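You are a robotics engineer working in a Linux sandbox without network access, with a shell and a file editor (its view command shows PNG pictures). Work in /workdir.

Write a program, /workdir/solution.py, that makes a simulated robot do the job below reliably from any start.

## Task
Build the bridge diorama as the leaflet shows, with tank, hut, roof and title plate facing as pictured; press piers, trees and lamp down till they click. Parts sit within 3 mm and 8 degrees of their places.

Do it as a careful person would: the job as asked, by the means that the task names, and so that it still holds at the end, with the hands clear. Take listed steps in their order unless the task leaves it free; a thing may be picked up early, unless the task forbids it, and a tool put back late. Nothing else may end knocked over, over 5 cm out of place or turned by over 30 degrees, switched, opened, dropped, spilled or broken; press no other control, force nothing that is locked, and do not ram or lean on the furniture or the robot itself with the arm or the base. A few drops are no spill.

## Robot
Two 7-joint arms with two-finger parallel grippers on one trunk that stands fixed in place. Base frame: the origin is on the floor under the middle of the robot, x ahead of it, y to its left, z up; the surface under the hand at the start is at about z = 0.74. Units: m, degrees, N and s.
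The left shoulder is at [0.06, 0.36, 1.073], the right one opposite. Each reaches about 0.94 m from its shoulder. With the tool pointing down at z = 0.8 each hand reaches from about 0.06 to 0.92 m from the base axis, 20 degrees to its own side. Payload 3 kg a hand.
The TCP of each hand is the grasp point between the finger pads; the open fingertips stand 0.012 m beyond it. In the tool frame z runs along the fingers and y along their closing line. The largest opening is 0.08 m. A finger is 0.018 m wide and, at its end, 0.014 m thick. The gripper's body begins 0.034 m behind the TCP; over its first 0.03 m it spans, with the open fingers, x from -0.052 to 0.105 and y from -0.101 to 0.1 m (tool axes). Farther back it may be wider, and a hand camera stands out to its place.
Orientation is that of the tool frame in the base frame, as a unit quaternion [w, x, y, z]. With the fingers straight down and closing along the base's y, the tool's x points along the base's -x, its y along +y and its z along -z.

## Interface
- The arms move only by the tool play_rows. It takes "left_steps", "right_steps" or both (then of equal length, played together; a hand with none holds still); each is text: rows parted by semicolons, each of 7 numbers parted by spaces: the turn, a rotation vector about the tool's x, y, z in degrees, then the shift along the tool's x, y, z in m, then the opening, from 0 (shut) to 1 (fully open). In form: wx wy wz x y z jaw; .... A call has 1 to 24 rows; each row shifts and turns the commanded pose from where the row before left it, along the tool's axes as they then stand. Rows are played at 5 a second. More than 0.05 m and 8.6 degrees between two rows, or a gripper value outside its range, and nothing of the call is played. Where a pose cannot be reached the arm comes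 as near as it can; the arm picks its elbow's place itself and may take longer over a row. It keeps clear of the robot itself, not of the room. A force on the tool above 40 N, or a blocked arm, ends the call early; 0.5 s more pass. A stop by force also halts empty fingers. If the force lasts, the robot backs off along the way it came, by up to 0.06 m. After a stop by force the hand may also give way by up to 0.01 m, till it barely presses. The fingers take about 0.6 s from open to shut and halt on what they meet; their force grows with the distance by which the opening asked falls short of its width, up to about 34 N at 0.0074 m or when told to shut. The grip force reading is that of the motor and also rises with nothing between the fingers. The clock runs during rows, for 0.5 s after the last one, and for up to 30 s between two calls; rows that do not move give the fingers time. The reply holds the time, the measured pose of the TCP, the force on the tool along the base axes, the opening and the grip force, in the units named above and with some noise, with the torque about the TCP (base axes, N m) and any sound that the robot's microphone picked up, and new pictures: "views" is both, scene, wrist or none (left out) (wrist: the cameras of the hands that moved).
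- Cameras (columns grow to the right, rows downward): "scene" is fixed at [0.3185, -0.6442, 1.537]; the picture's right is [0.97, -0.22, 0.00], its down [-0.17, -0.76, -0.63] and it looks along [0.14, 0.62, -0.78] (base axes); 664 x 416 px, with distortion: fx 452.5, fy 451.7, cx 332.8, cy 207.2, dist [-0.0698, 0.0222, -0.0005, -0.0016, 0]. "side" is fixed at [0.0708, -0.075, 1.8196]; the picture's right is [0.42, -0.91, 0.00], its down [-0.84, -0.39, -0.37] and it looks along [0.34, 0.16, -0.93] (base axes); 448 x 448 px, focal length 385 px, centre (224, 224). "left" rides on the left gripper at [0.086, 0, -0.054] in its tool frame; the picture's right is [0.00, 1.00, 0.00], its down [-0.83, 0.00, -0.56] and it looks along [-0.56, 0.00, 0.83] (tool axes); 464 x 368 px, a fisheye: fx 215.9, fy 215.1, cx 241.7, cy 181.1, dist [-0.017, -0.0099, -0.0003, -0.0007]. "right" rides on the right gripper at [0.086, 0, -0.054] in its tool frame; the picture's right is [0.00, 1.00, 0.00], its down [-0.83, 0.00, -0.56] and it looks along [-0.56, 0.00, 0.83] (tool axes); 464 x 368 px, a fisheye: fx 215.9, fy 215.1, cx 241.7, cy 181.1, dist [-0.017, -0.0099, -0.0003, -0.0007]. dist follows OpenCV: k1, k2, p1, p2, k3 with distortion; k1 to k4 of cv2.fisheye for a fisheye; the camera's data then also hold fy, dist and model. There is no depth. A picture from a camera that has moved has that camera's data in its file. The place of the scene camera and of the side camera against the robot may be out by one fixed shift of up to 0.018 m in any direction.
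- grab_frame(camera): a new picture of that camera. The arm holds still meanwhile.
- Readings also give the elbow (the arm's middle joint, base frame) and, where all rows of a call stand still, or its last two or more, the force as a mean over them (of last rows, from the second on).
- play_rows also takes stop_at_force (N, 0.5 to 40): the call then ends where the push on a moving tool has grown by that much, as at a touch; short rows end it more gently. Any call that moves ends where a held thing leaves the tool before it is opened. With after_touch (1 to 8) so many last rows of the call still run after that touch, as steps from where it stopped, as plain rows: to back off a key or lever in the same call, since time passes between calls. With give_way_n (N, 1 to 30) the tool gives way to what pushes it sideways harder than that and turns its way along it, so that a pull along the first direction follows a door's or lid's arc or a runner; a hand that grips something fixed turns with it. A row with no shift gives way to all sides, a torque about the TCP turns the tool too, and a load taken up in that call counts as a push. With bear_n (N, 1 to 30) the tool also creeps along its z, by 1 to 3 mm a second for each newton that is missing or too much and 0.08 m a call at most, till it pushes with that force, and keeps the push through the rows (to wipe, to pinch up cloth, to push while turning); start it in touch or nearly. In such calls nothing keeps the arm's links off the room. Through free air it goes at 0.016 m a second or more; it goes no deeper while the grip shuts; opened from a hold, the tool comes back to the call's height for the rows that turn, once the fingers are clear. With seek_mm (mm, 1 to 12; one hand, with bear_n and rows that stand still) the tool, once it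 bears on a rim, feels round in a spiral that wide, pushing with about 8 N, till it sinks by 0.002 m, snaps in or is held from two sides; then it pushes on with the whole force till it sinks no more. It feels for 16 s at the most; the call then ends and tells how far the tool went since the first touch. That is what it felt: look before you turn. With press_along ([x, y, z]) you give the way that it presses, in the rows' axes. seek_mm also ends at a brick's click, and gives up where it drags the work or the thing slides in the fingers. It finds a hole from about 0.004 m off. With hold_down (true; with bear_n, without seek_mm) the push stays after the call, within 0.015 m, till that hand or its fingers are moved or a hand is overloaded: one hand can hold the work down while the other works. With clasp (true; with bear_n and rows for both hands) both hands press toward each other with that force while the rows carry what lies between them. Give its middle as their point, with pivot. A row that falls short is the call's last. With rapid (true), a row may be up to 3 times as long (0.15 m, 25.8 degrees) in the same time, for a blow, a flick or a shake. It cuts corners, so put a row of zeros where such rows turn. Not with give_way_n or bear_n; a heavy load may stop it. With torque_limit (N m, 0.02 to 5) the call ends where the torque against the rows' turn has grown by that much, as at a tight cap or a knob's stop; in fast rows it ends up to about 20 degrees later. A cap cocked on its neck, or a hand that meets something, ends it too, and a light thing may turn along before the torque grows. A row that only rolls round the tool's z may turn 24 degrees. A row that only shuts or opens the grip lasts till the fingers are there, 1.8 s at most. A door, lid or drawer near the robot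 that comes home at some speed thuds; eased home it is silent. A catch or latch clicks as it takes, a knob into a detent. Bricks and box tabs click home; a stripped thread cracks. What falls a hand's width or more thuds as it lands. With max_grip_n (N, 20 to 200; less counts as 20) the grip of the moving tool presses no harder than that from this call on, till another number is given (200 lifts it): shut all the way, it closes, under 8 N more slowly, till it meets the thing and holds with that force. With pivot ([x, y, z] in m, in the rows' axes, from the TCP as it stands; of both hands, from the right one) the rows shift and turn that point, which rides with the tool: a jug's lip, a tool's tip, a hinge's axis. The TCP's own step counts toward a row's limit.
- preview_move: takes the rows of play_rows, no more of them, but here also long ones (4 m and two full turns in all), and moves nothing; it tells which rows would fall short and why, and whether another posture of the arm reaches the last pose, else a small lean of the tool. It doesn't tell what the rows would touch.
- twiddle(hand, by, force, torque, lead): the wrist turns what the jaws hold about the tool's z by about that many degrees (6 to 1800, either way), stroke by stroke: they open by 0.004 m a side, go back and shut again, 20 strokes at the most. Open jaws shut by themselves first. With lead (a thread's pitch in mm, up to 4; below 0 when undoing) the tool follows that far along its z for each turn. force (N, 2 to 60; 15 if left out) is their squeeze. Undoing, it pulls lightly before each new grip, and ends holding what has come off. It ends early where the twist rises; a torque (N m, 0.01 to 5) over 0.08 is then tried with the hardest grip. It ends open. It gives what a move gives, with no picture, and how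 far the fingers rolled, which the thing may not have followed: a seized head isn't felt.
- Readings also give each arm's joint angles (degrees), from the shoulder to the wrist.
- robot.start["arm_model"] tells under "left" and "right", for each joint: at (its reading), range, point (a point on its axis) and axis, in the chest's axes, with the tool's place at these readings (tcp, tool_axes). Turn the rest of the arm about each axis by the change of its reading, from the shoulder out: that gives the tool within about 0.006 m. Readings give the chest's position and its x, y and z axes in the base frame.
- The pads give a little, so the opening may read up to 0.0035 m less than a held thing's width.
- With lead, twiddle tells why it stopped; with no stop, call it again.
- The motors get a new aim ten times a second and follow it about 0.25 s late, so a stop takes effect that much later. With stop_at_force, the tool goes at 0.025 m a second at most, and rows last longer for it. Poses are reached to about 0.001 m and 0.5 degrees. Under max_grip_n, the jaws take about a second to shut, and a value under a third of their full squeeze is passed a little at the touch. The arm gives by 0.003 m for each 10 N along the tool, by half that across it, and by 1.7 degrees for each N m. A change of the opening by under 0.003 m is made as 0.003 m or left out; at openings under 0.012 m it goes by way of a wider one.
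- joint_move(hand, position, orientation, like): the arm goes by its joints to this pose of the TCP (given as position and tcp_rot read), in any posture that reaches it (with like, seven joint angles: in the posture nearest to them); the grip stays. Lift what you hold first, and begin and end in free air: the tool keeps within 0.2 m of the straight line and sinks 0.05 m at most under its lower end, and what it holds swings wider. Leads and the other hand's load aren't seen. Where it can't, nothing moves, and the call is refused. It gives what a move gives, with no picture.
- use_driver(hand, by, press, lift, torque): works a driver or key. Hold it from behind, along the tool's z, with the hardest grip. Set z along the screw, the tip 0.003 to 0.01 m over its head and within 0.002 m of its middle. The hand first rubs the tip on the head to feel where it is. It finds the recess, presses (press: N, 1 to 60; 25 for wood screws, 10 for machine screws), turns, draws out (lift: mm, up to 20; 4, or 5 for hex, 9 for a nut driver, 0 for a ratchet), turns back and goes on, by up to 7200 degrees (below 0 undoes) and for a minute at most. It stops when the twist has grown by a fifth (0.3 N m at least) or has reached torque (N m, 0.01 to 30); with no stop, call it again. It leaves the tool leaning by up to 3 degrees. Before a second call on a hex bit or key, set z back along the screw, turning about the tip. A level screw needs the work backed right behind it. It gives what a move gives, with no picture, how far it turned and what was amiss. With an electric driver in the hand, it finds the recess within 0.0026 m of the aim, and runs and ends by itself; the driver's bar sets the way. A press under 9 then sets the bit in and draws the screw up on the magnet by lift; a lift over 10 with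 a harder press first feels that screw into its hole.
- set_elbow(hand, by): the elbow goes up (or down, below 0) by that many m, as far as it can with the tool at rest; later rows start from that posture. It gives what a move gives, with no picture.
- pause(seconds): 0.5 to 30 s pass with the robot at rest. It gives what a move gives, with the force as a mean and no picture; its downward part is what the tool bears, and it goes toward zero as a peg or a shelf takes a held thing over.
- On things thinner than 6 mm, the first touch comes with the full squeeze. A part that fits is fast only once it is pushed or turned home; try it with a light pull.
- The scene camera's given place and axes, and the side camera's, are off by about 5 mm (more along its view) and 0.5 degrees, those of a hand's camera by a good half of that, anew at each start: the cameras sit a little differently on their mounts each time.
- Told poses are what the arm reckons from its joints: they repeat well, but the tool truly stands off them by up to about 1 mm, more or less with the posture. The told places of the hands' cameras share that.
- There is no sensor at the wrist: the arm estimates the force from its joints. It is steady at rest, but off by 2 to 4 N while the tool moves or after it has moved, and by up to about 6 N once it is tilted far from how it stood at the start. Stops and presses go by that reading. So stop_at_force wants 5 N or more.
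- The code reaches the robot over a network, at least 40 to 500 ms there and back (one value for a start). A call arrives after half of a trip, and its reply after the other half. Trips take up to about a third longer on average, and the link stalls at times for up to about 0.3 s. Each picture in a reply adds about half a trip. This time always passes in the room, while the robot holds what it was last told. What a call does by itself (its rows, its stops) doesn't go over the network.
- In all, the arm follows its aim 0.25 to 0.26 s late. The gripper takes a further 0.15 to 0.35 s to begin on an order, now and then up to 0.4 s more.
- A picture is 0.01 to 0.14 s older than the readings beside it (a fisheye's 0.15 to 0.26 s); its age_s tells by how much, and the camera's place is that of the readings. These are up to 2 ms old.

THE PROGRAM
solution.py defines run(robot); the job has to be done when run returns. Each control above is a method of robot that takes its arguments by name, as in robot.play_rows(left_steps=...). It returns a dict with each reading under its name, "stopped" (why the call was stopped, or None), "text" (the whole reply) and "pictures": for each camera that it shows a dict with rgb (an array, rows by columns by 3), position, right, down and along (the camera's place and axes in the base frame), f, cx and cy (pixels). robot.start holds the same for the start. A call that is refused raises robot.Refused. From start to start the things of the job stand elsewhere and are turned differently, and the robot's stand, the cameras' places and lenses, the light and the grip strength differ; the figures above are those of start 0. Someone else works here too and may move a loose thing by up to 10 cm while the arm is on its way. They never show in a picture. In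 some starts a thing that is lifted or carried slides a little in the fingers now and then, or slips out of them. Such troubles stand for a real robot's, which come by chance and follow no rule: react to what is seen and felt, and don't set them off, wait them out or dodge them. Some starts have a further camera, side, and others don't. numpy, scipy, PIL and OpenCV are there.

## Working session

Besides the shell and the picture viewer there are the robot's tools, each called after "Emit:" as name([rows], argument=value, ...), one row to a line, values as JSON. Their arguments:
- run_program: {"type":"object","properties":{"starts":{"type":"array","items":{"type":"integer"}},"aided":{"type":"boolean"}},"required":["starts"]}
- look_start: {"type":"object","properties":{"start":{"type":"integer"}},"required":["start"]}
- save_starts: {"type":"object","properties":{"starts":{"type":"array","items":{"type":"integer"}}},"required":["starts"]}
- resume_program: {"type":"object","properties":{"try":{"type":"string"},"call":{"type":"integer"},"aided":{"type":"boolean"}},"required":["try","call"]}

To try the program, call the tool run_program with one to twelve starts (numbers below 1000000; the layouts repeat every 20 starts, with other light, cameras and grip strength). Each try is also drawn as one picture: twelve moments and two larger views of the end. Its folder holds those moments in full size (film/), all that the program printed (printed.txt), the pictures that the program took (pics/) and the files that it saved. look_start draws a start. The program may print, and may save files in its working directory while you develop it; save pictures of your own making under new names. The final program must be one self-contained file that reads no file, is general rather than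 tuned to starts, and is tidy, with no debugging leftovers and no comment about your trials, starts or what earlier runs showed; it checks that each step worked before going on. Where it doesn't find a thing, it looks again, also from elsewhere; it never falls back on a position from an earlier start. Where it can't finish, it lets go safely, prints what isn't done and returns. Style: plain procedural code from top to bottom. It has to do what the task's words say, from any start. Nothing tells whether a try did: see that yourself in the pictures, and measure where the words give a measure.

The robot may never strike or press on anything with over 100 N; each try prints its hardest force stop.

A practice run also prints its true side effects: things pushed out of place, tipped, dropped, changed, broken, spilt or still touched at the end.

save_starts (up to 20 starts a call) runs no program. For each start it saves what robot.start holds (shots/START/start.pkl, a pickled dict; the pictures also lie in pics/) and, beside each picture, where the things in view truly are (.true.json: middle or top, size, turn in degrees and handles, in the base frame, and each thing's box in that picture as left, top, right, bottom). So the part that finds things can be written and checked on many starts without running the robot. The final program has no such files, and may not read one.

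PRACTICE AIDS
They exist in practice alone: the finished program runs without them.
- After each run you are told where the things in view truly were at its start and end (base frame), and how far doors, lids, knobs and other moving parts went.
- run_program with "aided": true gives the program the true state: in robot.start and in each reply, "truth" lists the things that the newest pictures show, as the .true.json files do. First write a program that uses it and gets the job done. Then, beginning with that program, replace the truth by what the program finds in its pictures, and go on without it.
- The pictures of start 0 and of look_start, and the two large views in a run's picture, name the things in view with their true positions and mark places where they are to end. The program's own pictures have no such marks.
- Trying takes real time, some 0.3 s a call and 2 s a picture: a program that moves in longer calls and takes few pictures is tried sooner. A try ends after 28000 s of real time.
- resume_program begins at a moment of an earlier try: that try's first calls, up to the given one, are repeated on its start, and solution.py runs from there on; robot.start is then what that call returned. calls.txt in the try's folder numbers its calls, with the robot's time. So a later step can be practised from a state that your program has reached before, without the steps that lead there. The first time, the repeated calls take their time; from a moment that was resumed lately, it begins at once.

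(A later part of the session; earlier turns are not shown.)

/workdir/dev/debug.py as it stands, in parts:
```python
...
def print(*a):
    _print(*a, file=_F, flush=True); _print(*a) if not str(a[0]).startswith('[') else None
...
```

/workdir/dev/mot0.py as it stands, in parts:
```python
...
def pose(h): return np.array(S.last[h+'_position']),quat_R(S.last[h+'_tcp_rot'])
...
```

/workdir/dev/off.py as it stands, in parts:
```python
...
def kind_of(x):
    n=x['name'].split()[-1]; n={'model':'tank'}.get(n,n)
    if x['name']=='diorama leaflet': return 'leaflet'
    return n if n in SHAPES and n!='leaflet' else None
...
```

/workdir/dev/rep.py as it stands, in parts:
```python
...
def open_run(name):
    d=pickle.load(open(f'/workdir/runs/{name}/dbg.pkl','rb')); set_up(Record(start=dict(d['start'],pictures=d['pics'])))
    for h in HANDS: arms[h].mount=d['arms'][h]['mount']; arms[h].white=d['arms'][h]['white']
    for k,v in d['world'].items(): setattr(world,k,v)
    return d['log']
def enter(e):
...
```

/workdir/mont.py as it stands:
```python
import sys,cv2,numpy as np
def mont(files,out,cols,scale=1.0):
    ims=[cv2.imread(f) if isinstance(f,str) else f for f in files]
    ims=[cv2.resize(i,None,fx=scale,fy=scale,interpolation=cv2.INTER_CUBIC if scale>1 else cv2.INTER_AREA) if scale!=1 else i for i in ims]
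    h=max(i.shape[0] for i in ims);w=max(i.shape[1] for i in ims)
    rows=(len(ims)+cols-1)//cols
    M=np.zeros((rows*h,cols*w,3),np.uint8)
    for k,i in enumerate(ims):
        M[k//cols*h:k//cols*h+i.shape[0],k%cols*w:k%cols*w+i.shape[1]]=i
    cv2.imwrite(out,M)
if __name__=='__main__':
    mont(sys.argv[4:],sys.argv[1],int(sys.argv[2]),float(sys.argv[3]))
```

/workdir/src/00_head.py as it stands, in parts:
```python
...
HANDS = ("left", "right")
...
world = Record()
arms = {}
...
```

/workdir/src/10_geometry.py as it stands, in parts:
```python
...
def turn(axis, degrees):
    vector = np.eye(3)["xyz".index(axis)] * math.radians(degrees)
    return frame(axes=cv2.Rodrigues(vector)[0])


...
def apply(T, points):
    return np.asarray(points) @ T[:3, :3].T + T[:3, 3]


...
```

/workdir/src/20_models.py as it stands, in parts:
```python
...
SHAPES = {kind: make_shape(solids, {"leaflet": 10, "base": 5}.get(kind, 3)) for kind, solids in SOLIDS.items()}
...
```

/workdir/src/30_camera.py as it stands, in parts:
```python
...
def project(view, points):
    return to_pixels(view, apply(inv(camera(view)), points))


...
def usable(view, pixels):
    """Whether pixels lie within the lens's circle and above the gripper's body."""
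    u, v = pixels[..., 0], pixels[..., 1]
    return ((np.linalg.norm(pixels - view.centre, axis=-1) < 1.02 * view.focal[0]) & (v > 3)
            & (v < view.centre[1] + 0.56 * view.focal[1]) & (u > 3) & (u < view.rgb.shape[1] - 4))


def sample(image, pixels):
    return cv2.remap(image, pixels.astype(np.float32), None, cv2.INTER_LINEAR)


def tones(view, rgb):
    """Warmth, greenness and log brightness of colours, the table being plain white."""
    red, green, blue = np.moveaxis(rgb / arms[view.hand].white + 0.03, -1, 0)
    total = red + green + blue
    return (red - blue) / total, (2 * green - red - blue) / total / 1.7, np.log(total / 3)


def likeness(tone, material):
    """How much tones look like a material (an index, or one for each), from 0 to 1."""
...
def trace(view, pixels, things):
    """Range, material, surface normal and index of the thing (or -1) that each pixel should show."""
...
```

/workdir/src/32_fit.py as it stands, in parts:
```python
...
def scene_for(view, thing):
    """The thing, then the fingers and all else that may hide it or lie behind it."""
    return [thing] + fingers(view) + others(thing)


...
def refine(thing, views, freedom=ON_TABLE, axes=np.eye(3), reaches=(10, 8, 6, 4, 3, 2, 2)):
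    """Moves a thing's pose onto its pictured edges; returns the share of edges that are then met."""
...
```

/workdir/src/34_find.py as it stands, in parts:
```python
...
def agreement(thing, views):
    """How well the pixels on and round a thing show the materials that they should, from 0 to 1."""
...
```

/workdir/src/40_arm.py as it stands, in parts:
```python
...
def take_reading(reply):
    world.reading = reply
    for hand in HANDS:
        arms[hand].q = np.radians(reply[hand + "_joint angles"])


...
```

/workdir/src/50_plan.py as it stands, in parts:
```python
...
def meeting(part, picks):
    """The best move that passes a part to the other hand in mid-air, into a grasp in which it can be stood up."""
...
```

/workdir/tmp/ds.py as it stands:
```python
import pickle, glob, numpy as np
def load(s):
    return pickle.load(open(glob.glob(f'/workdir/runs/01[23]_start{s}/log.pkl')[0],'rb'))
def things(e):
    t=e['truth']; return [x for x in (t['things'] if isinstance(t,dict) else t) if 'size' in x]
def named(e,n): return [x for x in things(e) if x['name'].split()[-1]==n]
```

```bash
cd /workdir && for s in 31; do echo "=== $s"; grep -v "    base\|  facing" runs/017_start$s/log.txt | cut -c1-230 | head -150; done
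```

```text
=== 31
[65 85s p20] survey cpu 49 ['base', 'leaflet', 'deck', 'tank', 'roof', 'truss', 'truss', 'plate', 'tree', 'tree', 'hut', 'pier', 'pier', 'lamp'] {'left': array([-0.6,  0. ,  6.7]), 'right': array([ 0.7,  3.3, -1.2])}
[65 85s p20] PLAN pier cpu 6.6: lay l 1.4 w66.72776665419705 tilt42 at [264.9 401.4] gcost 3.7 > l 0.4 w66.72776665419705 tilt42 at [357. -48.]
[70 120s p21]   spot pier True cpu 1.3 est-true [ 0.4  0.4 -0. ]  tilt 90.0/90
[74 128s p21]   pick True gap 26.6
[78 134s p22]   load gap 26.6 slid [-0.2 -0.1  0. ] est-true [  6.1 -21.1  -0.2]  tilt 90.1/90
[83 141s p22] PLAN pier cpu 3.1: lay r 0.5 w15 tilt30 at [357. -48.] gcost 0.0 > r 0.5 w15 tilt60 at [357. -35.]
[88 154s p23]   spot pier True cpu 2.1 est-true [ 0.1 -0.3 -0. ]  tilt 90.0/90
[88 154s p23]   pick False gap 30.3
[88 154s p23] PLAN pier cpu 2.7: lay r 1.4 w15 tilt30 at [342.1 -22.4] gcost 0.0 > r 0.6 w15 tilt60 at [417. -50.]
[93 163s p24]   spot pier True cpu 1.9 est-true [ 0.3 -0.5 -0. ]  tilt 90.0/90
[97 170s p24]   pick True gap 14.8
[101 177s p25]   load gap 14.8 slid [ 0.3  0.1 -0.5] est-true [ 0.6 -0.3  0.4] yaw -0.2 tilt 0.2/0
[106 185s p25] PLAN pier cpu 0.9: insert l 0.2 w20 tilt0 at [417. -50.] gcost 0.0 > l 0.9 w20 tilt0 at [437.1 265.2]
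[111 193s p26]   spot pier True cpu 0.9 est-true [-0.6  0.1  0. ] yaw 0.0 tilt 0.0/0
[115 200s p26]   pick True gap 19.2
[119 205s p27]   load gap 19.2 slid [ 0.4  0.1 -0.3] est-true [ 1.   0.1 -1. ] yaw -0.4 tilt 0.1/0
[122 209s p28]   load gap 19.2 slid [ 0.4  0.1 -0.3] est-true [ 1.2  0.6 -0.4] yaw -0.1 tilt 0.3/0
[124 212s p28]     TAP pier height 1.0 F [1.8 2.7 0.8] TRUE off base-axes [79.2  0.2  2. ] tap-axes [-0.4 79.2] yaw 0.0 tilt 0
[126 215s p28]     press True F 12.9 (unloaded 0.4)
[129 219s p28] PLAN pier cpu 2.0: lay l 0.2 w15 tilt30 at [309.8 548.2] gcost 0.0 > l 0.5 w15 tilt60 at [297. 685.]
[134 230s p29]   spot pier True cpu 2.0 est-true [-0.7 -0.1  0. ]  tilt 90.0/90
[138 238s p29]   pick True gap 14.8
[142 244s p30]   load gap 14.8 slid [ 0.1  0.2 -1. ] est-true [-0.  -0.1 -0.2] yaw -0.3 tilt 0.3/0
[147 252s p30] PLAN pier cpu 0.7: insert l 0.3 w20 tilt0 at [297. 685.] gcost 0.0 > l 0.7 w20 tilt0 at [462.9 189.9]
[152 258s p31]   spot pier True cpu 1.4 est-true [-0.4 -0.4 -0. ] yaw -0.2 tilt 0.0/0
[156 265s p31]   pick True gap 19.2
[160 271s p32]   load gap 19.2 slid [ 0.9  0.3 -0.2] est-true [ 0.5 -0.4  0.2] yaw -0.1 tilt 0.2/0
[163 275s p33]   load gap 19.2 slid [ 0.9  0.3 -0.1] est-true [ 0.5 -0.3 -0.1] yaw -0.1 tilt 0.2/0
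[165 278s p33]     TAP pier height 1.5 F [ 1.5 -0.1  0.8] TRUE off base-axes [-80.2   0.1   2. ] tap-axes [0.1 -80.2] yaw 0.0 tilt 0
[169 283s p33]     press True F 24.0 (unloaded -0.1)
[172 287s p33] PLAN deck cpu 0.6: insert l 0.5 w56 tilt0 at [396.6 509.7] gcost 0.0 > l 0.1 w56 tilt0 at [449.1 227.9]
[177 294s p34]   spot deck True cpu 1.2 est-true [0.1 0.  0.3] yaw -0.2 tilt 0.0/0
[181 301s p34]   pick True gap 55.1
[184 305s p35]   load gap 55.1 slid [0.2 0.2 0.4] est-true [0.  0.2 0.6] yaw 0.2 tilt 0.2/0
[187 309s p36]   load gap 55.1 slid [0.  0.1 0.6] est-true [-0.1 -0.4  0.6] yaw -0.3 tilt 0.2/0
[189 313s p36]     TAP deck height 3.3 F [-0.6  2.4 -1.7] TRUE off base-axes [-0.9  0.3  2.7] tap-axes [0.9 -0.3] yaw 0.0 tilt 1
[192 314s p37]   load gap 55.1 slid [-0.1  0.1  0.6] est-true [-0.5 -0.5  0.4] yaw -0.1 tilt 0.4/1
[194 318s p37]     TAP deck height 0.9 F [0.  0.1 1. ] TRUE off base-axes [-0.   0.   0.7] tap-axes [0.0 0.0] yaw 0.0 tilt 0
[204 329s p40]   SITS deck True est-true [-0.  -0.5 -0.7] yaw -0.1 tilt 0.0/0 TRUE on base [-0.  0.] foot 34.0 mid 40.0 yaw 0.0 tilt 0
[204 329s p40]   SEATED deck True TRUE on base [-0.  0.] foot 34.0 mid 40.0 yaw 0.0 tilt 0
[204 329s p40] PLAN tank cpu 0.3: insert l 0.4 w50 tilt0 at [ 285.1 -142.6] gcost 0.0 > l 0.9 w50 tilt0 at [451.2 220.9]
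[208 336s p41]   spot tank True cpu 1.3 est-true [-0.9 -0.1 -0.9] yaw -0.1 tilt 0.0/0
[212 344s p41]   pick True gap 49.6
[215 348s p42]   load gap 49.6 slid [ 0.1 -0.1  1.6] est-true [0.4 0.8 0.6] yaw 0.0 tilt 0.3/0
[218 352s p43]   load gap 49.6 slid [ 0.1 -0.3  1.1] est-true [0.4 0.7 0.8] yaw -0.2 tilt 0.3/0
[220 356s p43]     TAP tank height 0.7 F [0.8 1.9 0.8] TRUE off base-axes [-15.8  -0.2  -0.1] tap-axes [15.8 0.3] yaw 0.0 tilt 0
[224 359s p44]   SEATED tank True TRUE on base [-8.5 -0.2] foot 42.0 mid 58.0 yaw -180.0 tilt 0
[224 359s p44] PLAN truss cpu 1.0: insert l 0.2 w5 tilt15 at [547.7 516.9] gcost 0.3 > l 0.8 w5 tilt15 at [483.2 239.1]
[228 366s p45]   spot truss True cpu 1.0 est-true [-0.5  0.2 -0.1] yaw -0.2 tilt 0.0/0
[232 373s p45]   pick True gap 4.1
[236 377s p46]   load gap 4.1 slid [-0.8 -0.4  0.8] est-true [ 0.1 -0.4  0.7] yaw 0.2 tilt 0.5/1
[239 381s p47]   load gap 4.1 slid [-0.7 -0.3  0.4] est-true [-0.4  0.5  0.3] yaw -0.2 tilt 0.0/1
[241 385s p47]     TAP truss height 0.8 F [ 0.6  2.8 -0.4] TRUE off base-axes [ -0.7 -71.7   0.2] tap-axes [0.1 71.7] yaw 0.0 tilt 1
[245 388s p48]   SEATED truss True TRUE on base [ -0.7 -35.7] foot 34.0 mid 51.0 yaw 0.0 tilt 0
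[245 388s p48] PLAN truss cpu 0.9: insert l 0.1 w5 tilt15 at [484.2 539.5] gcost 0.3 > l 0.8 w5 tilt15 at [415.  215.8]
[249 396s p49]   spot truss True cpu 1.0 est-true [ 0.3 -0.  -0.2] yaw -0.0 tilt 0.0/0
[253 402s p49]   pick True gap 4.1
[257 406s p50]   load gap 4.1 slid [-0.7 -0.4  0.5] est-true [-0.4 -0.5  0.2] yaw 0.2 tilt 0.6/1
[260 411s p51]   load gap 4.1 slid [-0.6 -0.4  0.5] est-true [-0.2 -0.7  0. ] yaw -0.2 tilt 0.3/1
[262 414s p51]     TAP truss height 0.6 F [0.2 1.7 1.9] TRUE off base-axes [-0.6 71.1  0.2] tap-axes [1.0 -71.1] yaw 0.0 tilt 1
[266 418s p52]   SEATED truss True TRUE on base [-0.3 36.1] foot 34.0 mid 51.0 yaw 0.0 tilt 0
[266 418s p52] PLAN plate cpu 0.7: insert r 0.7 w76 tilt15 at [260.2  46. ] gcost 0.3 > r 2.1 w76 tilt15 at [380.9 204. ]
[271 427s p53]   spot plate True cpu 0.7 est-true [-0.3  0.3  0.4] yaw -0.0 tilt 0.0/0
[275 434s p53]   pick True gap 75.1
[278 438s p54]   load gap 75.1 slid [-0.1  0.2  0.6] est-true [0.  0.2 0.9] yaw 0.2 tilt 0.1/0
[281 442s p55]   load gap 75.1 slid [0.2 0.2 0.4] est-true [0.5 0.1 0.8] yaw -0.4 tilt 0.1/0
[283 446s p55]     TAP plate height 5.5 F [ 0.   0.4 -2. ] TRUE off base-axes [  0.4 143.8   4.9] tap-axes [-143.8 -0.7] yaw 0.0 tilt 0
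[286 447s p56]   load gap 75.1 slid [0.2 0.2 0.4] est-true [1.  0.4 0. ] yaw -0.4 tilt 0.5/1
[288 451s p56]     TAP plate height 5.5 F [-1.1  0.7 -1.6] TRUE off base-axes [  0.7 144.7   4.9] tap-axes [-144.7 -0.3] yaw -1.0 tilt 0
[291 453s p57]   load gap 75.1 slid [0.2 0.2 0.4] est-true [ 0.8 -0.3 -0.3] yaw 0.5 tilt 0.6/1
[293 456s p57]     TAP plate height 5.5 F [-1.2  0.7 -0.9] TRUE off base-axes [  1.  142.5   4.9] tap-axes [-142.5 -0.0] yaw -1.0 tilt 0
[296 458s p58]   load gap 75.1 slid [0.1 0.3 0.4] est-true [ 1.3 -0.3  0.4] yaw 0.5 tilt 0.2/0
[298 461s p58]     TAP plate height 5.6 F [ 0.3 -0.7  0.5] TRUE off base-axes [ -0.9 143.2   4.9] tap-axes [-143.2 -1.0] yaw 0.0 tilt 0
[301 463s p59]   load gap 75.1 slid [0.2 0.2 0.4] est-true [ 0.5 -0.   0.5] yaw -0.1 tilt 0.3/0
[303 467s p59]     TAP plate height 5.5 F [-2.   0.1  0.8] TRUE off base-axes [  2.6 144.1   4.9] tap-axes [-144.1 1.2] yaw -1.0 tilt 0
[306 468s p60]   load gap 75.1 slid [0.1 0.2 0.4] est-true [ 1.4  0.6 -0. ] yaw 0.4 tilt 0.2/0
[308 472s p60]     TAP plate height 5.6 F [-0.5  1.  -0.5] TRUE off base-axes [  0.4 143.8   4.9] tap-axes [-143.8 0.2] yaw 0.0 tilt 0
[311 474s p61]   load gap 75.1 slid [0.1 0.2 0.4] est-true [0.5 0.7 0.2] yaw 0.4 tilt 0.5/1
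[313 477s p61]     TAP plate height 5.5 F [ 0.7  0.8 -1. ] TRUE off base-axes [  1.  145.7   4.9] tap-axes [-145.7 -0.4] yaw -1.0 tilt 0
[316 479s p62]   load gap 75.1 slid [0.1 0.3 0.4] est-true [0.7 0.1 0.1] yaw -0.1 tilt 0.6/1
[318 482s p62]     TAP plate height 5.4 F [-2.   0.1 -0.5] TRUE off base-axes [ -1.2 142.2   4.9] tap-axes [-142.2 -1.1] yaw 0.0 tilt 0
[321 484s p63]   load gap 75.1 slid [0.1 0.3 0.5] est-true [0.6 0.2 0.7] yaw 0.4 tilt 0.2/0
[323 487s p63]     TAP plate height 5.6 F [-0.8 -0.2 -1. ] TRUE off base-axes [  1.  142.5   4.9] tap-axes [-142.5 -0.3] yaw -1.0 tilt 0
[326 489s p64]   load gap 75.1 slid [0.1 0.3 0.5] est-true [0.4 0.5 0.6] yaw -0.0 tilt 0.5/1
[328 492s p64]     TAP plate height 5.5 F [-1.7  0.4  0.7] TRUE off base-axes [ -0.2 145.1   4.9] tap-axes [-145.0 -1.7] yaw -1.0 tilt 0
[331 494s p65]   load gap 75.1 slid [0.1 0.2 0.5] est-true [0.2 0.7 0.3] yaw 0.5 tilt 0.3/0
[333 498s p65]     TAP plate height 5.4 F [-1.9 -0.1  0.4] TRUE off base-axes [  0.7 141.6   4.9] tap-axes [-141.6 -0.7] yaw -1.0 tilt 0
[336 500s p66]   load gap 75.1 slid [0.1 0.2 0.4] est-true [ 0.9 -0.1  0.4] yaw -0.1 tilt 0.6/1
[338 503s p66]     TAP plate height 5.3 F [ 1.4 -0.1 -0.5] TRUE off base-axes [  0.1 146.    4.9] tap-axes [-146.0 -0.9] yaw 0.0 tilt 0
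[341 505s p67]   load gap 75.1 slid [0.2 0.2 0.4] est-true [0.7 0.2 0.7] yaw 0.1 tilt 0.2/0
[343 508s p67]     TAP plate height 5.4 F [-0.7  1.  -1. ] TRUE off base-axes [  2.  145.3   4.9] tap-axes [-145.4 1.0] yaw 0.0 tilt 0
[346 510s p68]   load gap 75.1 slid [0.2 0.2 0.4] est-true [0.2 0.5 0.5] yaw -0.4 tilt 0.3/0
[348 513s p68]     TAP plate height 5.5 F [-1.6 -0.3 -1.7] TRUE off base-axes [ -0.3 141.9   4.9] tap-axes [-141.9 -1.2] yaw 0.0 tilt 0
[351 515s p69]   load gap 75.1 slid [0.1 0.3 0.5] est-true [0.8 0.7 0.2] yaw -0.4 tilt 0.3/0
[353 519s p69]     TAP plate height 5.4 F [-0.1 -0.5  0.5] TRUE off base-axes [  1.6 141.2   4.9] tap-axes [-141.2 0.9] yaw 0.0 tilt 0
[356 521s p70]   load gap 75.1 slid [0.1 0.3 0.4] est-true [0.3 0.  0.4] yaw -0.3 tilt 0.4/0
[358 524s p70]     TAP plate height 5.6 F [ 0.7  0.7 -0.6] TRUE off base-axes [ -1.5 144.4   5.9] tap-axes [-144.4 -2.6] yaw 0.0 tilt 0
[361 526s p71]   load gap 75.1 slid [0.2 0.2 0.4] est-true [1.2 0.  0.7] yaw -0.3 tilt 0.1/0
[363 529s p71]     TAP plate height 5.6 F [ 0.9  1.  -0.6] TRUE off base-axes [  2.3 143.1   4.9] tap-axes [-143.1 1.2] yaw 0.0 tilt 0
[366 531s p72]   load gap 75.1 slid [0.2 0.2 0.4] est-true [ 0.6 -0.2  0. ] yaw -0.3 tilt 0.1/0
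[368 534s p72]     TAP plate height 5.5 F [-1.4  1.5 -2.2] TRUE off base-axes [ -0.6 144.1   4.9] tap-axes [-144.1 -1.6] yaw 0.0 tilt 0
[371 536s p73]   load gap 75.1 slid [0.2 0.2 0.4] est-true [0.5 0.4 0.2] yaw 0.1 tilt 0.1/0
[373 540s p73]     TAP plate height 5.4 F [-0.8 -0.2 -1.4] TRUE off base-axes [  1.7 144.4   4.9] tap-axes [-144.4 0.6] yaw 0.0 tilt 0
[376 542s p74]   load gap 75.1 slid [0.3 0.2 0.4] est-true [0.5 0.4 0.3] yaw -0.4 tilt 0.5/0
[378 545s p74]     TAP plate height 5.5 F [-0.3  0.8  0. ] TRUE off base-axes [  0.4 143.8   4.9] tap-axes [-143.8 1.0] yaw 0.0 tilt 0
[381 547s p75]   load gap 75.1 slid [0.2 0.2 0.4] est-true [1.2 0.1 0.4] yaw -0.3 tilt 0.6/1
[383 550s p75]     TAP plate height 5.4 F [ 0.3  0.2 -1.1] TRUE off base-axes [  2.3 143.1   4.9] tap-axes [-143.1 1.5] yaw 0.0 tilt 0
Trying again: the plate does not go into its place.
[386 554s p75] PLAN plate cpu 2.7: lay r 0.0 held gcost 0.3 > r 0.1 w76 tilt15 at [424.8 -50. ]
[390 565s p76]   load gap 75.1 slid [-0.1 -0.3  0.2] est-true [0.4 0.  0.6] yaw 0.2 tilt 0.2/0
[395 571s p76] PLAN plate cpu 0.7: insert r 0.1 w76 tilt15 at [424.8 -50. ] gcost 0.3 > r 2.1 w76 tilt15 at [381.4 204.7]
[399 574s p77]   spot plate True cpu 0.6 est-true [ 0.1 -0.9  0.4] yaw -0.1 tilt 0.0/0
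[403 581s p77]   pick True gap 75.1
[407 590s p78]   load gap 75.1 slid [-0.1  0.2 -0.1] est-true [0.1 0.4 0.2] yaw -0.1 tilt 0.2/0
[410 594s p79]   load gap 75.1 slid [ 0.1  0.2 -0.2] est-true [0.2 0.5 0. ] yaw -0.1 tilt 0.1/0
[412 597s p79]     TAP plate height 5.2 F [ 1.5  0.1 -0.4] TRUE off base-axes [  0.4 143.8   4.9] tap-axes [-143.8 -1.2] yaw -1.0 tilt 0
[415 599s p80]   load gap 75.1 slid [ 0.1  0.2 -0.2] est-true [0.6 0.6 0.6] yaw 0.3 tilt 0.2/0
[417 602s p80]     TAP plate height 5.6 F [-0.4  0.2 -0.7] TRUE off base-axes [  0.7 144.7   4.9] tap-axes [-144.7 -0.8] yaw -1.0 tilt 1
[420 604s p81]   load gap 75.1 slid [ 0.   0.2 -0.1] est-true [ 0.1  0.5 -0.3] yaw -0.2 tilt 0.4/0
[422 608s p81]     TAP plate height 5.3 F [-0.1 -0.2  0.3] TRUE off base-axes [  0.1 142.8   4.9] tap-axes [-142.8 -1.6] yaw -1.0 tilt 0
[425 609s p82]   load gap 75.1 slid [-0.2  0.1  0.2] est-true [ 0.8 -0.1  0.5] yaw -0.3 tilt 0.2/0
[427 613s p82]     TAP plate height 5.5 F [ 0.3  1.9 -1.9] TRUE off base-axes [ -0.9 143.2   4.9] tap-axes [-143.2 -1.5] yaw 0.0 tilt 0
[430 614s p83]   load gap 75.1 slid [-0.2  0.1  0.2] est-true [ 0.9 -0.  -0.1] yaw -0.2 tilt 0.2/0
[432 618s p83]     TAP plate height 5.5 F [ 0.  -0.9 -0.7] TRUE off base-axes [  1.3 143.5   4.9] tap-axes [-143.5 0.5] yaw 0.0 tilt 0
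[435 620s p84]   load gap 75.1 slid [-0.2  0.2  0.2] est-true [ 1.  -0.2  0.8] yaw 0.1 tilt 0.6/0
[437 623s p84]     TAP plate height 5.6 F [ 0.2 -0.3 -1.2] TRUE off base-axes [ -0.6 144.1   4.9] tap-axes [-144.1 -1.5] yaw 0.0 tilt 0
[440 625s p85]   load gap 75.1 slid [-0.2  0.1  0.2] est-true [1.  0.5 0.2] yaw -0.4 tilt 0.5/1
[442 628s p85]     TAP plate height 5.6 F [-1.1  0.5  0.5] TRUE off base-axes [  1.7 144.4   4.9] tap-axes [-144.4 0.8] yaw 0.0 tilt 0
[445 630s p86]   load gap 75.1 slid [-0.1  0.2  0.2] est-true [0.5 0.6 0.6] yaw 0.1 tilt 0.6/0
[447 634s p86]     TAP plate height 5.3 F [ 0.1 -0.5 -1.1] TRUE off base-axes [  0.1 142.8   4.9] tap-axes [-142.8 -0.9] yaw 0.0 tilt 0
[450 635s p87]   load gap 75.1 slid [-0.1  0.1  0.2] est-true [0.6 0.2 0.3] yaw 0.1 tilt 0.6/1
[452 639s p87]     TAP plate height 5.6 F [-1.   0.9 -0.1] TRUE off base-axes [  1.  142.5   4.9] tap-axes [-142.5 0.3] yaw 0.0 tilt 0
[455 640s p88]   load gap 75.1 slid [-0.1  0.1  0.1] est-true [ 1.   0.1 -0.1] yaw -0.4 tilt 0.4/0
[457 644s p88]     TAP plate height 5.3 F [ 0.   0.9 -0.9] TRUE off base-axes [  1.  145.7   4.9] tap-axes [-145.7 0.0] yaw 0.0 tilt 0
[460 646s p89]   load gap 75.1 slid [-0.1  0.2  0.1] est-true [0.9 0.2 0.4] yaw -0.4 tilt 0.5/1
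[462 649s p89]     TAP plate height 5.6 F [ 0.3 -0.7 -0.6] TRUE off base-axes [  0.7 141.6   4.9] tap-axes [-141.6 -0.3] yaw 0.0 tilt 0
[465 651s p90]   load gap 75.1 slid [-0.   0.2  0.1] est-true [ 0.7 -0.1  0.5] yaw -0.4 tilt 0.2/0
[467 655s p90]     TAP plate height 5.3 F [ 1.2 -0.7  0.5] TRUE off base-axes [ -0.2 145.1   4.9] tap-axes [-145.0 -1.3] yaw 0.0 tilt 0
[470 656s p91]   load gap 75.1 slid [-0.   0.2  0.1] est-true [ 0.3 -0.1  0.4] yaw -0.5 tilt 0.5/0
[472 660s p91]     TAP plate height 5.4 F [-0.6  1.  -1.1] TRUE off base-axes [  2.  145.3   4.9] tap-axes [-145.4 0.9] yaw 0.0 tilt 0
[475 662s p92]   load gap 75.1 slid [-0.1  0.2  0.2] est-true [0.6 0.5 0.7] yaw -0.5 tilt 0.7/1
[477 665s p92]     TAP plate height 5.4 F [-1.8  1.6  0.9] TRUE off base-axes [ -0.6 140.9   4.9] tap-axes [-140.9 -0.4] yaw 0.0 tilt 0
[480 667s p93]   load gap 75.1 slid [-0.1  0.2  0.2] est-true [ 0.3  0.3 -0.3] yaw -0.4 tilt 0.3/0
[482 670s p93]     TAP plate height 5.4 F [-0.9  2.4 -0.5] TRUE off base-axes [  1.6 141.2   4.9] tap-axes [-141.2 1.1] yaw 0.0 tilt 0
[485 672s p94]   load gap 75.1 slid [-0.2  0.2  0.3] est-true [ 0.4 -0.2  0.8] yaw -0.4 tilt 0.2/0
[487 676s p94]     TAP plate height 5.6 F [-0.6  0.6  0.4] TRUE off base-axes [ -1.8 143.5   4.9] tap-axes [-143.5 -2.5] yaw 0.0 tilt 1
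[490 677s p95]   load gap 75.1 slid [-0.2  0.2  0.3] est-true [0.7 0.5 0.6] yaw 0.2 tilt 0.3/0
[492 681s p95]     TAP plate height 5.5 F [-0.7  0.8  0.4] TRUE off base-axes [  2.3 143.1   4.9] tap-axes [-143.1 2.1] yaw 0.0 tilt 0
[495 683s p96]   load gap 75.1 slid [-0.2  0.2  0.4] est-true [ 0.8 -0.1  0.7] yaw 0.1 tilt 0.2/0
[497 686s p96]     TAP plate height 5.6 F [ 0.   0.4 -0.5] TRUE off base-axes [ -1.2 145.4   4.9] tap-axes [-145.4 -1.7] yaw 0.0 tilt 0
```

```bash
cd /workdir && grep "    base" runs/017_start31/log.txt | head -5; grep -c "CLOSE" runs/017_start*/log.txt; cat dev/rep.py; cat dev/bench.py
```

```text
[119 205s p27]     base est-true [-0.2 -0.4  0.5] yaw 179.8 tilt 0.0/0
[122 209s p28]     base est-true [ 0.1 -0.3  0.5] yaw 179.8 tilt 0.0/0
[160 271s p32]     base est-true [-0.2 -1.   0.5] yaw 179.9 tilt 0.0/0
[163 275s p33]     base est-true [ 0.1 -0.1  0.5] yaw 180.0 tilt 0.0/0
[184 305s p35]     base est-true [ 0.2 -1.3  0.5] yaw 179.9 tilt 0.0/0
runs/017_start21/log.txt:0
runs/017_start22/log.txt:0
runs/017_start23/log.txt:0
runs/017_start24/log.txt:0
runs/017_start26/log.txt:0
runs/017_start27/log.txt:0
runs/017_start29/log.txt:0
runs/017_start31/log.txt:0
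runs/017_start34/log.txt:0
runs/017_start35/log.txt:0
runs/017_start37/log.txt:0
runs/017_start38/log.txt:0
# replay harness for debug runs
exec(open('/workdir/dev/off.py').read())
def open_run(name):
    d=pickle.load(open(f'/workdir/runs/{name}/dbg.pkl','rb')); set_up(Record(start=dict(d['start'],pictures=d['pics'])))
    for h in HANDS: arms[h].mount=d['arms'][h]['mount']; arms[h].white=d['arms'][h]['white']
    for k,v in d['world'].items(): setattr(world,k,v)
    return d['log']
def enter(e):
    world.reading=e['reading']; p=dict(e['pic']); p['rgb']=cv2.imdecode(p['rgb'],1)
    v=make_view(e['hand'],p); v.e=e; import copy
    world.things=[Record(**copy.deepcopy(t)) for t in e['things']]
    for h in HANDS: arms[h].load=None
    for t in world.things:
        if t.hand: t.pose=v.tool@inv(getattr(t,'held',t.grasp.pose)); arms[t.hand].load=t
    if len(world.things)>1: world.base,world.leaflet=world.things[:2]
    return v
def truth_of(e,t):
    c=[x for x in e['truth'] if kind_of(x)==t.kind]
    return min(c,key=lambda x:np.linalg.norm(np.array(x['centre'])-middle_of(t))) if c else None
def caller(e): return '/'.join(x for x in e['stack'] if x not in('g','snapshot','call'))
exec(open('/workdir/dev/rep.py').read())
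RUNS=sorted(x.split('/')[-2] for x in glob.glob('/workdir/runs/*/dbg.pkl') if int(x.split('/')[-2][:3])>=14)
def surveyed_base(log): return next(e for e in log if 'survey' not in e['stack'] and len(e['things'])>5)['things'][0]['pose']
def put_base(pose):
    world.base.pose=pose.copy()
    for t in world.things:
        if t.seat is not None: t.pose=pose@t.seat
def lineups(runs=RUNS,most=2):
    for r in runs:
        log=open_run(r); n=0; B=surveyed_base(log); x0=None
        for i,e in enumerate(log):
            n=n+1 if 'line_up' in e['stack'] else 0
            if 0<n<=most:
                v=enter(e); yield r,i+1,n,v,e,arms[e['hand']].load,B
def recal(log):
    vs=[enter(e) for e in log if 'survey' in e['stack']]; B=surveyed_base(log)
    for h in HANDS: arms[h].mount=arms[h].told_mount
    world.base.pose=B.copy(); calibrate(world.base,vs); return world.base.pose.copy()
_open=open_run; _CAL={}
def open_run(r):
    import os
    log=_open(r); f=f'/workdir/tmp/recal_{r}.pkl'
    if not os.path.exists(f): B=recal(log); pickle.dump((B,{h:arms[h].mount for h in HANDS}),open(f,'wb'))
    _CAL['B'],m=pickle.load(open(f,'rb'))
    for h in HANDS: arms[h].mount=m[h]
    return log
STATIC='014_start0 014_start1 015_start4 016_start0 016_start5 016_start14 016_start15 016_start16 016_start17 016_start8 016_start12 016_start13 016_start18 016_start19'.split()
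def picks(runs=RUNS):
    for r in runs:
        log=open_run(r); last=None
        for i,e in enumerate(log):
            if e['stack'][-3:].count('pick') and 'make_sure' not in e['stack']:
                v=enter(e); c=[t for t in world.things if t.kind not in FIXTURES and t.seat is None]
                p=min(c,key=lambda t:np.linalg.norm(middle_of(t)-apply(v.tool,(0,0,.07)))); x=truth_of(e,p)
                key=(p.kind,tuple(x['centre'])) if x else None
                if x and key!=last: yield r,i+1,v,e,p,x
                last=key
```

```bash
cd /workdir && cat dev/off.py; cat > tmp/t50.py <<'E'
exec(open('/workdir/dev/rep.py').read())
import time
RUNS=sorted(x.split('/')[-2] for x in glob.glob('/workdir/runs/*/dbg.pkl') if int(x.split('/')[-2][:3])>=16)
for r in RUNS:
    log=open_run(r)
    sv=[e for e in log if 'survey' in e['stack']]
    vs=[enter(e) for e in sv]
    e=next(e for e in log if 'survey' not in e['stack'] and len(e['things'])>5); enter(e)
    for t in world.things: t.hand=None
    world.things=world.things[:2]
    base=world.base; x=[x for x in e['truth'] if kind_of(x)=='base'] or [x for s in sv for x in s['truth'] if kind_of(x)=='base']
    yaw=math.degrees(math.atan2(base.pose[1,0],base.pose[0,0])); 
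    if abs((yaw-x[0]['yaw']+180)%360-180)>90: base.pose=base.pose@turn('z',180)
    near=vs[8:]; t=time.time(); out=[]
    for a in (0,180):
        g=Record(name=0,kind='base',pose=base.pose@turn('z',a))
        pts=[];
        out.append((refine(g,near,reaches=(2,)),agreement(g,near)))
    # pixels where the two facings differ
    sc=np.zeros(2); n=0
    for v in near:
        gs=[Record(name=0,kind='base',pose=base.pose@turn('z',a)) for a in (0,180)]
        c=project(v,apply(base.pose,SHAPES['base'].vertices)); (l,tp),(rr,b)=c.min(0),c.max(0)
        px=np.mgrid[l:rr:1.5,tp:b:1.5].reshape(2,-1).T; tone=tones(v,sample(v.rgb,px[None])[0])
        sc+=[likeness(tone,trace(v,px,scene_for(v,g))[1])@usable(v,px) for g in gs]
    print(r,len(near),np.round(out,3).ravel(),'diff',round(sc[0]-sc[1]),'t',round(time.time()-t,1),flush=True)
E
export OMP_NUM_THREADS=1 OPENBLAS_NUM_THREADS=1; python3 tmp/t50.py
```

```text
# offline harness: exec sources, load dataset views
import sys,glob; sys.path[:0]=['/workdir','/workdir/tmp','/workdir/dev']
for f in sorted(glob.glob('/workdir/src/*.py')): exec(compile(open(f).read(),f,'exec'))
from ds import load,things as tthings,named
from mont import mont
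import pickle,time
np.set_printoptions(precision=2,suppress=True,linewidth=200)
KIND={'diorama base':'base','bridge pier':'pier','bridge deck':'deck','bridge truss':'truss','forest green model':'tank','title plate':'plate','model tree':'tree'}
def kind_of(x):
    n=x['name'].split()[-1]; n={'model':'tank'}.get(n,n)
    if x['name']=='diorama leaflet': return 'leaflet'
    return n if n in SHAPES and n!='leaflet' else None
def true_thing(x):
    k=kind_of(x); c=np.array(x['centre'])
    if x['tilt']>45:
        T=frame(c)@turn('z',x['yaw']+180)@turn('y',x['tilt'])@frame(-SHAPES[k].middle)
        if k=='pier': T[2,3]=TABLE+.010
        if k=='tree': T[2,3]=TABLE+.013
    else: T=on_table(c[0],c[1],x['yaw'])
    return Record(kind=k,name=k,pose=T,hand=None,truth=x)
def true_things(e): return [true_thing(x) for x in tthings(e) if kind_of(x) in SHAPES]
def open_start(s):
    d=load(s); set_up(Record(start=dict(d['start'],pictures=d['pics']))); vs=[]
    for e in d['log']:
        world.reading=e['reading']; v=make_view(e['hand'],e['pic']); v.tag=e['tag']; v.e=e; vs.append(v)
    return vs
def crop(v,tgt,half,n=400):
    p=camera(v)[:3,3]; d=np.array(tgt)-p; L=np.linalg.norm(d); d/=L
    r=unit(np.cross(d,camera(v)[:3,1]*-1)); u=np.cross(d,r)
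    g=(np.arange(n)-n/2+.5)/(n/2)*half
    uv=project(v,np.array(tgt)+g[None,:,None]*r+g[:,None,None]*u).astype(np.float32)
    im=cv2.remap(v.rgb[...,::-1].copy(),uv,None,cv2.INTER_CUBIC)
    im=np.clip(255*(im.clip(0)/255)**.7,0,255).astype(np.uint8)
    def to(P):
        Q=P-p; return np.c_[Q@r,Q@u]/(Q@d)[:,None]*L/half*n/2+n/2-.5
    return im,to
def dots(im,xy,col=(255,0,255),s=2):
    for x,y in np.round(xy).astype(int):
        if 0<=x<im.shape[1] and 0<=y<im.shape[0]: im[y:y+s,x:x+s]=col
GRID=np.stack(np.meshgrid(np.arange(464.),np.arange(368.)),-1)
def whiten(vs):
    for h in HANDS:
        px=[]
        for v in vs:
            if v.hand==h and v.tag=='survey':
                uv=GRID[::4,::4].reshape(-1,2); P=on_level(v,rays(v,uv)); ok=usable(v,uv)&(P[:,0]>.42)&(P[:,0]<.7)&(abs(P[:,1])<.55)
                px.append(v.rgb[::4,::4].reshape(-1,3)[ok])
        px=np.concatenate(px); arms[h].white=np.median(px,0)
        for _ in range(2):
            t=tones(Record(hand=h),px); arms[h].white=px[(np.hypot(t[0],t[1])<.015)&(t[2]>-.4)].mean(0)
def set_world(e):
    world.things=true_things(e)
    for i,t in enumerate(world.things): t.name=t.kind+str(i)
    return world.things
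def show(v,t,half=None,n=400):
    sh=SHAPES[t.kind]; im,to=crop(v,apply(t.pose,sh.middle),half or sh.radius*1.1,n)
    P,sl,off,w=edge_misfit(v,t,2)
    if len(P): dots(im,to(P[w>.3]),(255,0,255)); dots(im,to(P[w<=.3]),(0,255,255))
    return imTraceback (most recent call last):
  File "/workdir/tmp/t50.py", line 24, in <module>
    px=np.mgrid[l:rr:1.5,tp:b:1.5].reshape(2,-1).T; tone=tones(v,sample(v.rgb,px[None])[0])
                                                                 ~~~~~~^^^^^^^^^^^^^^^^
  File "/workdir/src/30_camera.py", line 56, in sample
    return cv2.remap(image, pixels.astype(np.float32), None, cv2.INTER_LINEAR)
           ~~~~~~~~~^^^^^^^^^^^^^^^^^^^^^^^^^^^^^^^^^^^^^^^^^^^^^^^^^^^^^^^^^^
cv2.error: OpenCV(4.12.0) /io/opencv/modules/imgproc/src/imgwarp.cpp:1713: error: (-215:Assertion failed) dst.cols < SHRT_MAX && dst.rows < SHRT_MAX && src.cols < SHRT_MAX && src.rows < SHRT_MAX in function 'remap'
```

```bash
cd /workdir && for s in 21; do echo "=== $s"; grep -v "    base\|  facing" runs/017_start$s/log.txt | cut -c1-230 | awk '/PLAN roof/{f=1} f' | head -70; done
```

```text
=== 21
[365 594s p78] PLAN roof cpu 0.6: insert l 0.3 w42 tilt0 at [ 488.6 -189.5] gcost 0.0 > l 1.0 w42 tilt0 at [689.  156.4]
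[370 604s p79]   spot roof True cpu 0.8 est-true [ 0.2 -0.6  0.6] yaw 0.5 tilt 0.0/0
[374 612s p79]   pick True gap 42.0
[375 612s p79]    joint_move stopped: stopped (left hand): the held thing left the tool; the commanded pose is now the measured one heard: None
Trying again: the roof has slipped out of the fingers.
[391 634s p83]   examined roof True cpu 8 at [597.1 -63.1] est-true [ 0.3 -0.8 -0.5]  tilt 150.0/149
[391 634s p83] PLAN roof cpu 4.4: pass l 0.4 w52.41036058908967 tilt1 at [ 604.7 -125.2] gcost 0.9 > 
[395 650s p84]   spot tree True cpu 1.7 est-true [ 0.1 -0.2  0.1]  tilt 88.0/90
[395 650s p84]   spot roof True cpu 0.3 est-true [-0.7 -0.4 -0.5]  tilt 150.0/149
[399 659s p84]   pick True gap 41.4
[402 668s p85]   load gap 41.4 slid [-2.1 -1.  -2.1] est-true [-3.  -0.1 -4.3]  tilt 108.2/101
Trying again: the fingers did not close on the roof.
[410 683s p85] PLAN roof cpu 1.0: pass l 0.0 held gcost 0.9 > 
[414 689s p86]   load gap 41.6 slid [0.6 0.6 2.5] est-true [ 0.7 -0.5  0.7]  tilt 108.1/100
Trying again: the fingers did not close on the roof.
[422 702s p86] PLAN roof cpu 0.9: pass l 0.0 held gcost 0.9 > 
[426 708s p87]   load gap 41.6 slid [0.7 0.7 2.9] est-true [ 0.8 -0.2  1. ]  tilt 108.0/100
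Trying again: the fingers did not close on the roof.
[434 721s p87] PLAN roof cpu 1.1: pass l 0.0 held gcost 0.9 > 
[438 727s p88]   load gap 41.6 slid [0.7 0.7 2.6] est-true [ 0.5 -0.5  0.7]  tilt 108.0/100
Trying again: the fingers did not close on the roof.
[446 741s p88] PLAN roof cpu 1.0: pass l 0.0 held gcost 0.9 > 
[450 747s p89]   load gap 41.6 slid [0.9 0.8 3. ] est-true [ 0.8 -0.2  1.1]  tilt 108.0/100
Trying again: the fingers did not close on the roof.
[458 761s p89] PLAN roof cpu 1.2: pass l 0.0 held gcost 0.9 > 
[462 766s p90]   load gap 41.6 slid [0.5 0.7 2.6] est-true [ 0.4 -0.4  0.7]  tilt 108.0/100
Trying again: the fingers did not close on the roof.
[470 780s p90] PLAN roof cpu 1.1: pass l 0.0 held gcost 0.9 > 
[474 786s p91]   load gap 41.6 slid [0.8 0.8 2.7] est-true [ 0.5 -0.3  0.8]  tilt 108.0/100
Trying again: the fingers did not close on the roof.
[482 800s p91] PLAN roof cpu 1.1: pass l 0.0 held gcost 0.9 > 
[486 806s p92]   load gap 41.6 slid [0.8 0.7 2.6] est-true [ 0.6 -0.2  0.7]  tilt 108.0/100
Trying again: the fingers did not close on the roof.
[494 820s p92] PLAN roof cpu 1.1: pass l 0.0 held gcost 0.9 > 
[498 825s p93]   load gap 41.6 slid [0.4 0.6 2.4] est-true [ 0.3 -0.4  0.5]  tilt 108.0/100
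Trying again: the fingers did not close on the roof.
[506 839s p93] PLAN roof cpu 1.1: pass l 0.0 held gcost 0.9 > 
[510 845s p94]   load gap 41.6 slid [0.9 0.7 2.8] est-true [ 0.9 -0.3  0.7]  tilt 107.6/100
Trying again: the fingers did not close on the roof.
[518 858s p94] PLAN roof cpu 1.0: pass l 0.0 held gcost 0.9 > 
[522 864s p95]   load gap 41.4 slid [0.7 0.9 2.9] est-true [ 1.  -0.   0.7]  tilt 107.7/100
Trying again: the fingers did not close on the roof.
[530 878s p95] PLAN roof cpu 1.0: pass l 0.0 held gcost 0.9 > 
[534 884s p96]   load gap 41.4 slid [0.8 0.6 2.7] est-true [ 1.1 -0.4  0.6]  tilt 107.8/100
Trying again: the fingers did not close on the roof.
[542 898s p96] PLAN roof cpu 1.0: pass l 0.0 held gcost 0.9 > 
[546 903s p97]   load gap 41.4 slid [0.4 0.6 2.4] est-true [ 0.6 -0.4  0.2]  tilt 107.8/100
Trying again: the fingers did not close on the roof.
[554 917s p97] PLAN roof cpu 1.0: pass l 0.0 held gcost 0.9 > 
[558 923s p98]   load gap 41.4 slid [0.8 0.7 2.8] est-true [ 0.7 -0.4  0.9]  tilt 107.7/100
Trying again: the fingers did not close on the roof.
[566 936s p98] PLAN roof cpu 1.0: pass l 0.0 held gcost 0.9 > 
[570 942s p99]   load gap 41.4 slid [1.  0.8 3.1] est-true [ 1.1 -0.2  1.7]  tilt 107.8/100
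Trying again: the fingers did not close on the roof.
[578 956s p99] PLAN roof cpu 1.0: pass l 0.0 held gcost 0.9 > 
[582 962s p100]   load gap 41.4 slid [0.9 0.8 2.9] est-true [ 0.9 -0.3  1.5]  tilt 107.9/100
Trying again: the fingers did not close on the roof.
[590 975s p100] PLAN roof cpu 0.9: pass l 0.0 held gcost 0.9 > 
[594 981s p101]   load gap 41.4 slid [0.8 0.8 2.8] est-true [ 0.7 -0.2  1.6]  tilt 107.8/100
Trying again: the fingers did not close on the roof.
[602 995s p101] PLAN roof cpu 1.0: pass l 0.0 held gcost 0.9 > 
[606 1000s p102]   load gap 41.4 slid [0.9 0.7 2.8] est-true [ 1.  -0.4  1.3]  tilt 107.8/100
Trying again: the fingers did not close on the roof.
[614 1014s p102] PLAN roof cpu 1.1: pass l 0.0 held gcost 0.9 > 
[618 1020s p103]   load gap 41.4 slid [0.7 0.8 2.7] est-true [ 0.8 -0.2  1.2]  tilt 107.8/100
Trying again: the fingers did not close on the roof.
Not done: roof, lamp, tree, tree
[628 1041s p103] END cpu 155
```

```bash
cd /workdir && ls runs/017_start21 | head; sed -n '398,416p' runs/017_start21/calls.txt | cut -c1-260; sed -i 's/px=np.mgrid\[l:rr:1.5,tp:b:1.5\].reshape(2,-1).T;/px=np.mgrid[max(l,0):min(rr,464):2,max(tp,0):min(b,300):2].reshape(2,-1).T[:32000];/' tmp/t50.py; export OMP_NUM_THREADS=1 OPENBLAS_NUM_THREADS=1; python3 tmp/t50.py
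```

```text
calls.txt
dbg.pkl
film
film.png
log.txt
pics
printed.txt
solution.py
398 657.6 s play_rows
399 659.3 s play_rows
400 667.4 s joint_move
401 668.2 s play_rows
402 668.4 s grab_frame
403 669.8 s play_rows
404 673.5 s joint_move
405 675.0 s play_rows
406 677.1 s play_rows
407 678.9 s play_rows
408 680.3 s play_rows
409 681.8 s play_rows
410 683.0 s play_rows
411 686.9 s joint_move
412 687.8 s joint_move
413 688.7 s play_rows
414 688.9 s grab_frame
415 689.9 s play_rows
416 692.9 s joint_move
016_start0 8 [0.48 0.76 0.45 0.69] diff 2477 t 1.3
016_start11 8 [0.42 0.76 0.39 0.7 ] diff 2248 t 1.1
016_start12 8 [0.48 0.77 0.45 0.71] diff 2205 t 1.1
016_start13 8 [0.51 0.77 0.47 0.69] diff 2637 t 1.5
016_start14 8 [0.51 0.77 0.47 0.7 ] diff 2637 t 1.1
016_start15 8 [0.47 0.76 0.44 0.68] diff 2419 t 1.0
016_start16 8 [0.45 0.77 0.42 0.7 ] diff 2558 t 1.1
016_start17 8 [0.46 0.76 0.44 0.7 ] diff 2472 t 1.0
016_start18 8 [0.45 0.77 0.43 0.7 ] diff 2667 t 1.2
016_start19 8 [0.48 0.77 0.46 0.7 ] diff 2656 t 1.2
016_start5 8 [0.45 0.75 0.43 0.68] diff 2550 t 1.0
016_start8 8 [0.46 0.77 0.44 0.69] diff 2536 t 1.2
017_start21 12 [0.52 0.78 0.47 0.72] diff 4960 t 2.0
017_start22 12 [0.55 0.79 0.51 0.71] diff 6356 t 2.3
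017_start23 12 [0.53 0.8  0.49 0.71] diff 6273 t 2.4
017_start24 12 [0.52 0.79 0.47 0.73] diff 5539 t 2.4
017_start26 12 [0.54 0.78 0.49 0.71] diff 4830 t 2.5
017_start27 12 [0.57 0.79 0.53 0.71] diff 6352 t 2.1
017_start29 12 [0.56 0.78 0.5  0.73] diff 5576 t 2.3
017_start31 12 [0.54 0.78 0.48 0.72] diff 5793 t 2.4
017_start34 12 [0.53 0.79 0.49 0.71] diff 5963 t 2.2
017_start35 12 [0.49 0.79 0.46 0.71] diff 5888 t 2.4
017_start37 12 [0.52 0.78 0.48 0.71] diff 6188 t 2.3
017_start38 12 [0.57 0.8  0.52 0.72] diff 6378 t 2.5
```

```bash
cd /workdir && cat > tmp/t51.py <<'E'
exec(open('/workdir/dev/rep.py').read())
log=open_run('017_start21')
e=log[85]; v=enter(e); take_reading(e['reading'])
p=arms['left'].load; print(p.kind,p.grasp.width); print(p.grasp.pose); 
for h in HANDS: arms[h].jaw=0 if h=='left' else 1
m=meeting(p,[Record(hand='left',grasp=p.grasp,cost=0)])
g=m[2].taker.grasp; print(m[0],g.width,g.opening,g.cost); print(g.pose[:3,:3], g.pose[:3,3]*1000)
for e in log[84:88]: print(e['reading']['right_finger_gap'],e['reading']['right_position'],[ (x['centre'],x['tilt'],x['yaw']) for x in e['truth'] if kind_of(x)=='roof'])
E
python3 tmp/t51.py; ls runs/017_start21/film; ls runs/017_start21/pics | tail -5
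```

```text
roof 52.41036058908967
[[ 0.34  0.94  0.   -0.  ]
 [-0.81  0.3   0.5  -0.  ]
 [ 0.47 -0.17  0.87  0.01]
 [ 0.    0.    0.    1.  ]]
3.0989471968849074 44.400000000000006 56.400000000000006 0.472
[[ 1. -0.  0.]
 [-0. -1.  0.]
 [ 0.  0. -1.]] [-0.  -0.  13.2]
0.0481 [0.4973, -0.4957, 1.2407] [([0.507, 0.045, 1.0], 101, 19.0)]
0.0561 [0.4976, -0.4953, 1.2405] [([0.506, 0.047, 1.0], 100, 22.0)]
0.0565 [0.4977, -0.4956, 1.2403] [([0.506, 0.047, 1.0], 100, 22.0)]
0.0567 [0.4974, -0.4954, 1.2404] [([0.506, 0.047, 1.0], 100, 22.0)]
00_0s.png
01_24s.png
02_75s.png
03_131s.png
04_194s.png
05_243s.png
06_340s.png
07_423s.png
08_585s.png
09_725s.png
10_942s.png
11_1041s.png
643_left.png
656_left.json
656_left.png
668_left.json
668_left.png
```

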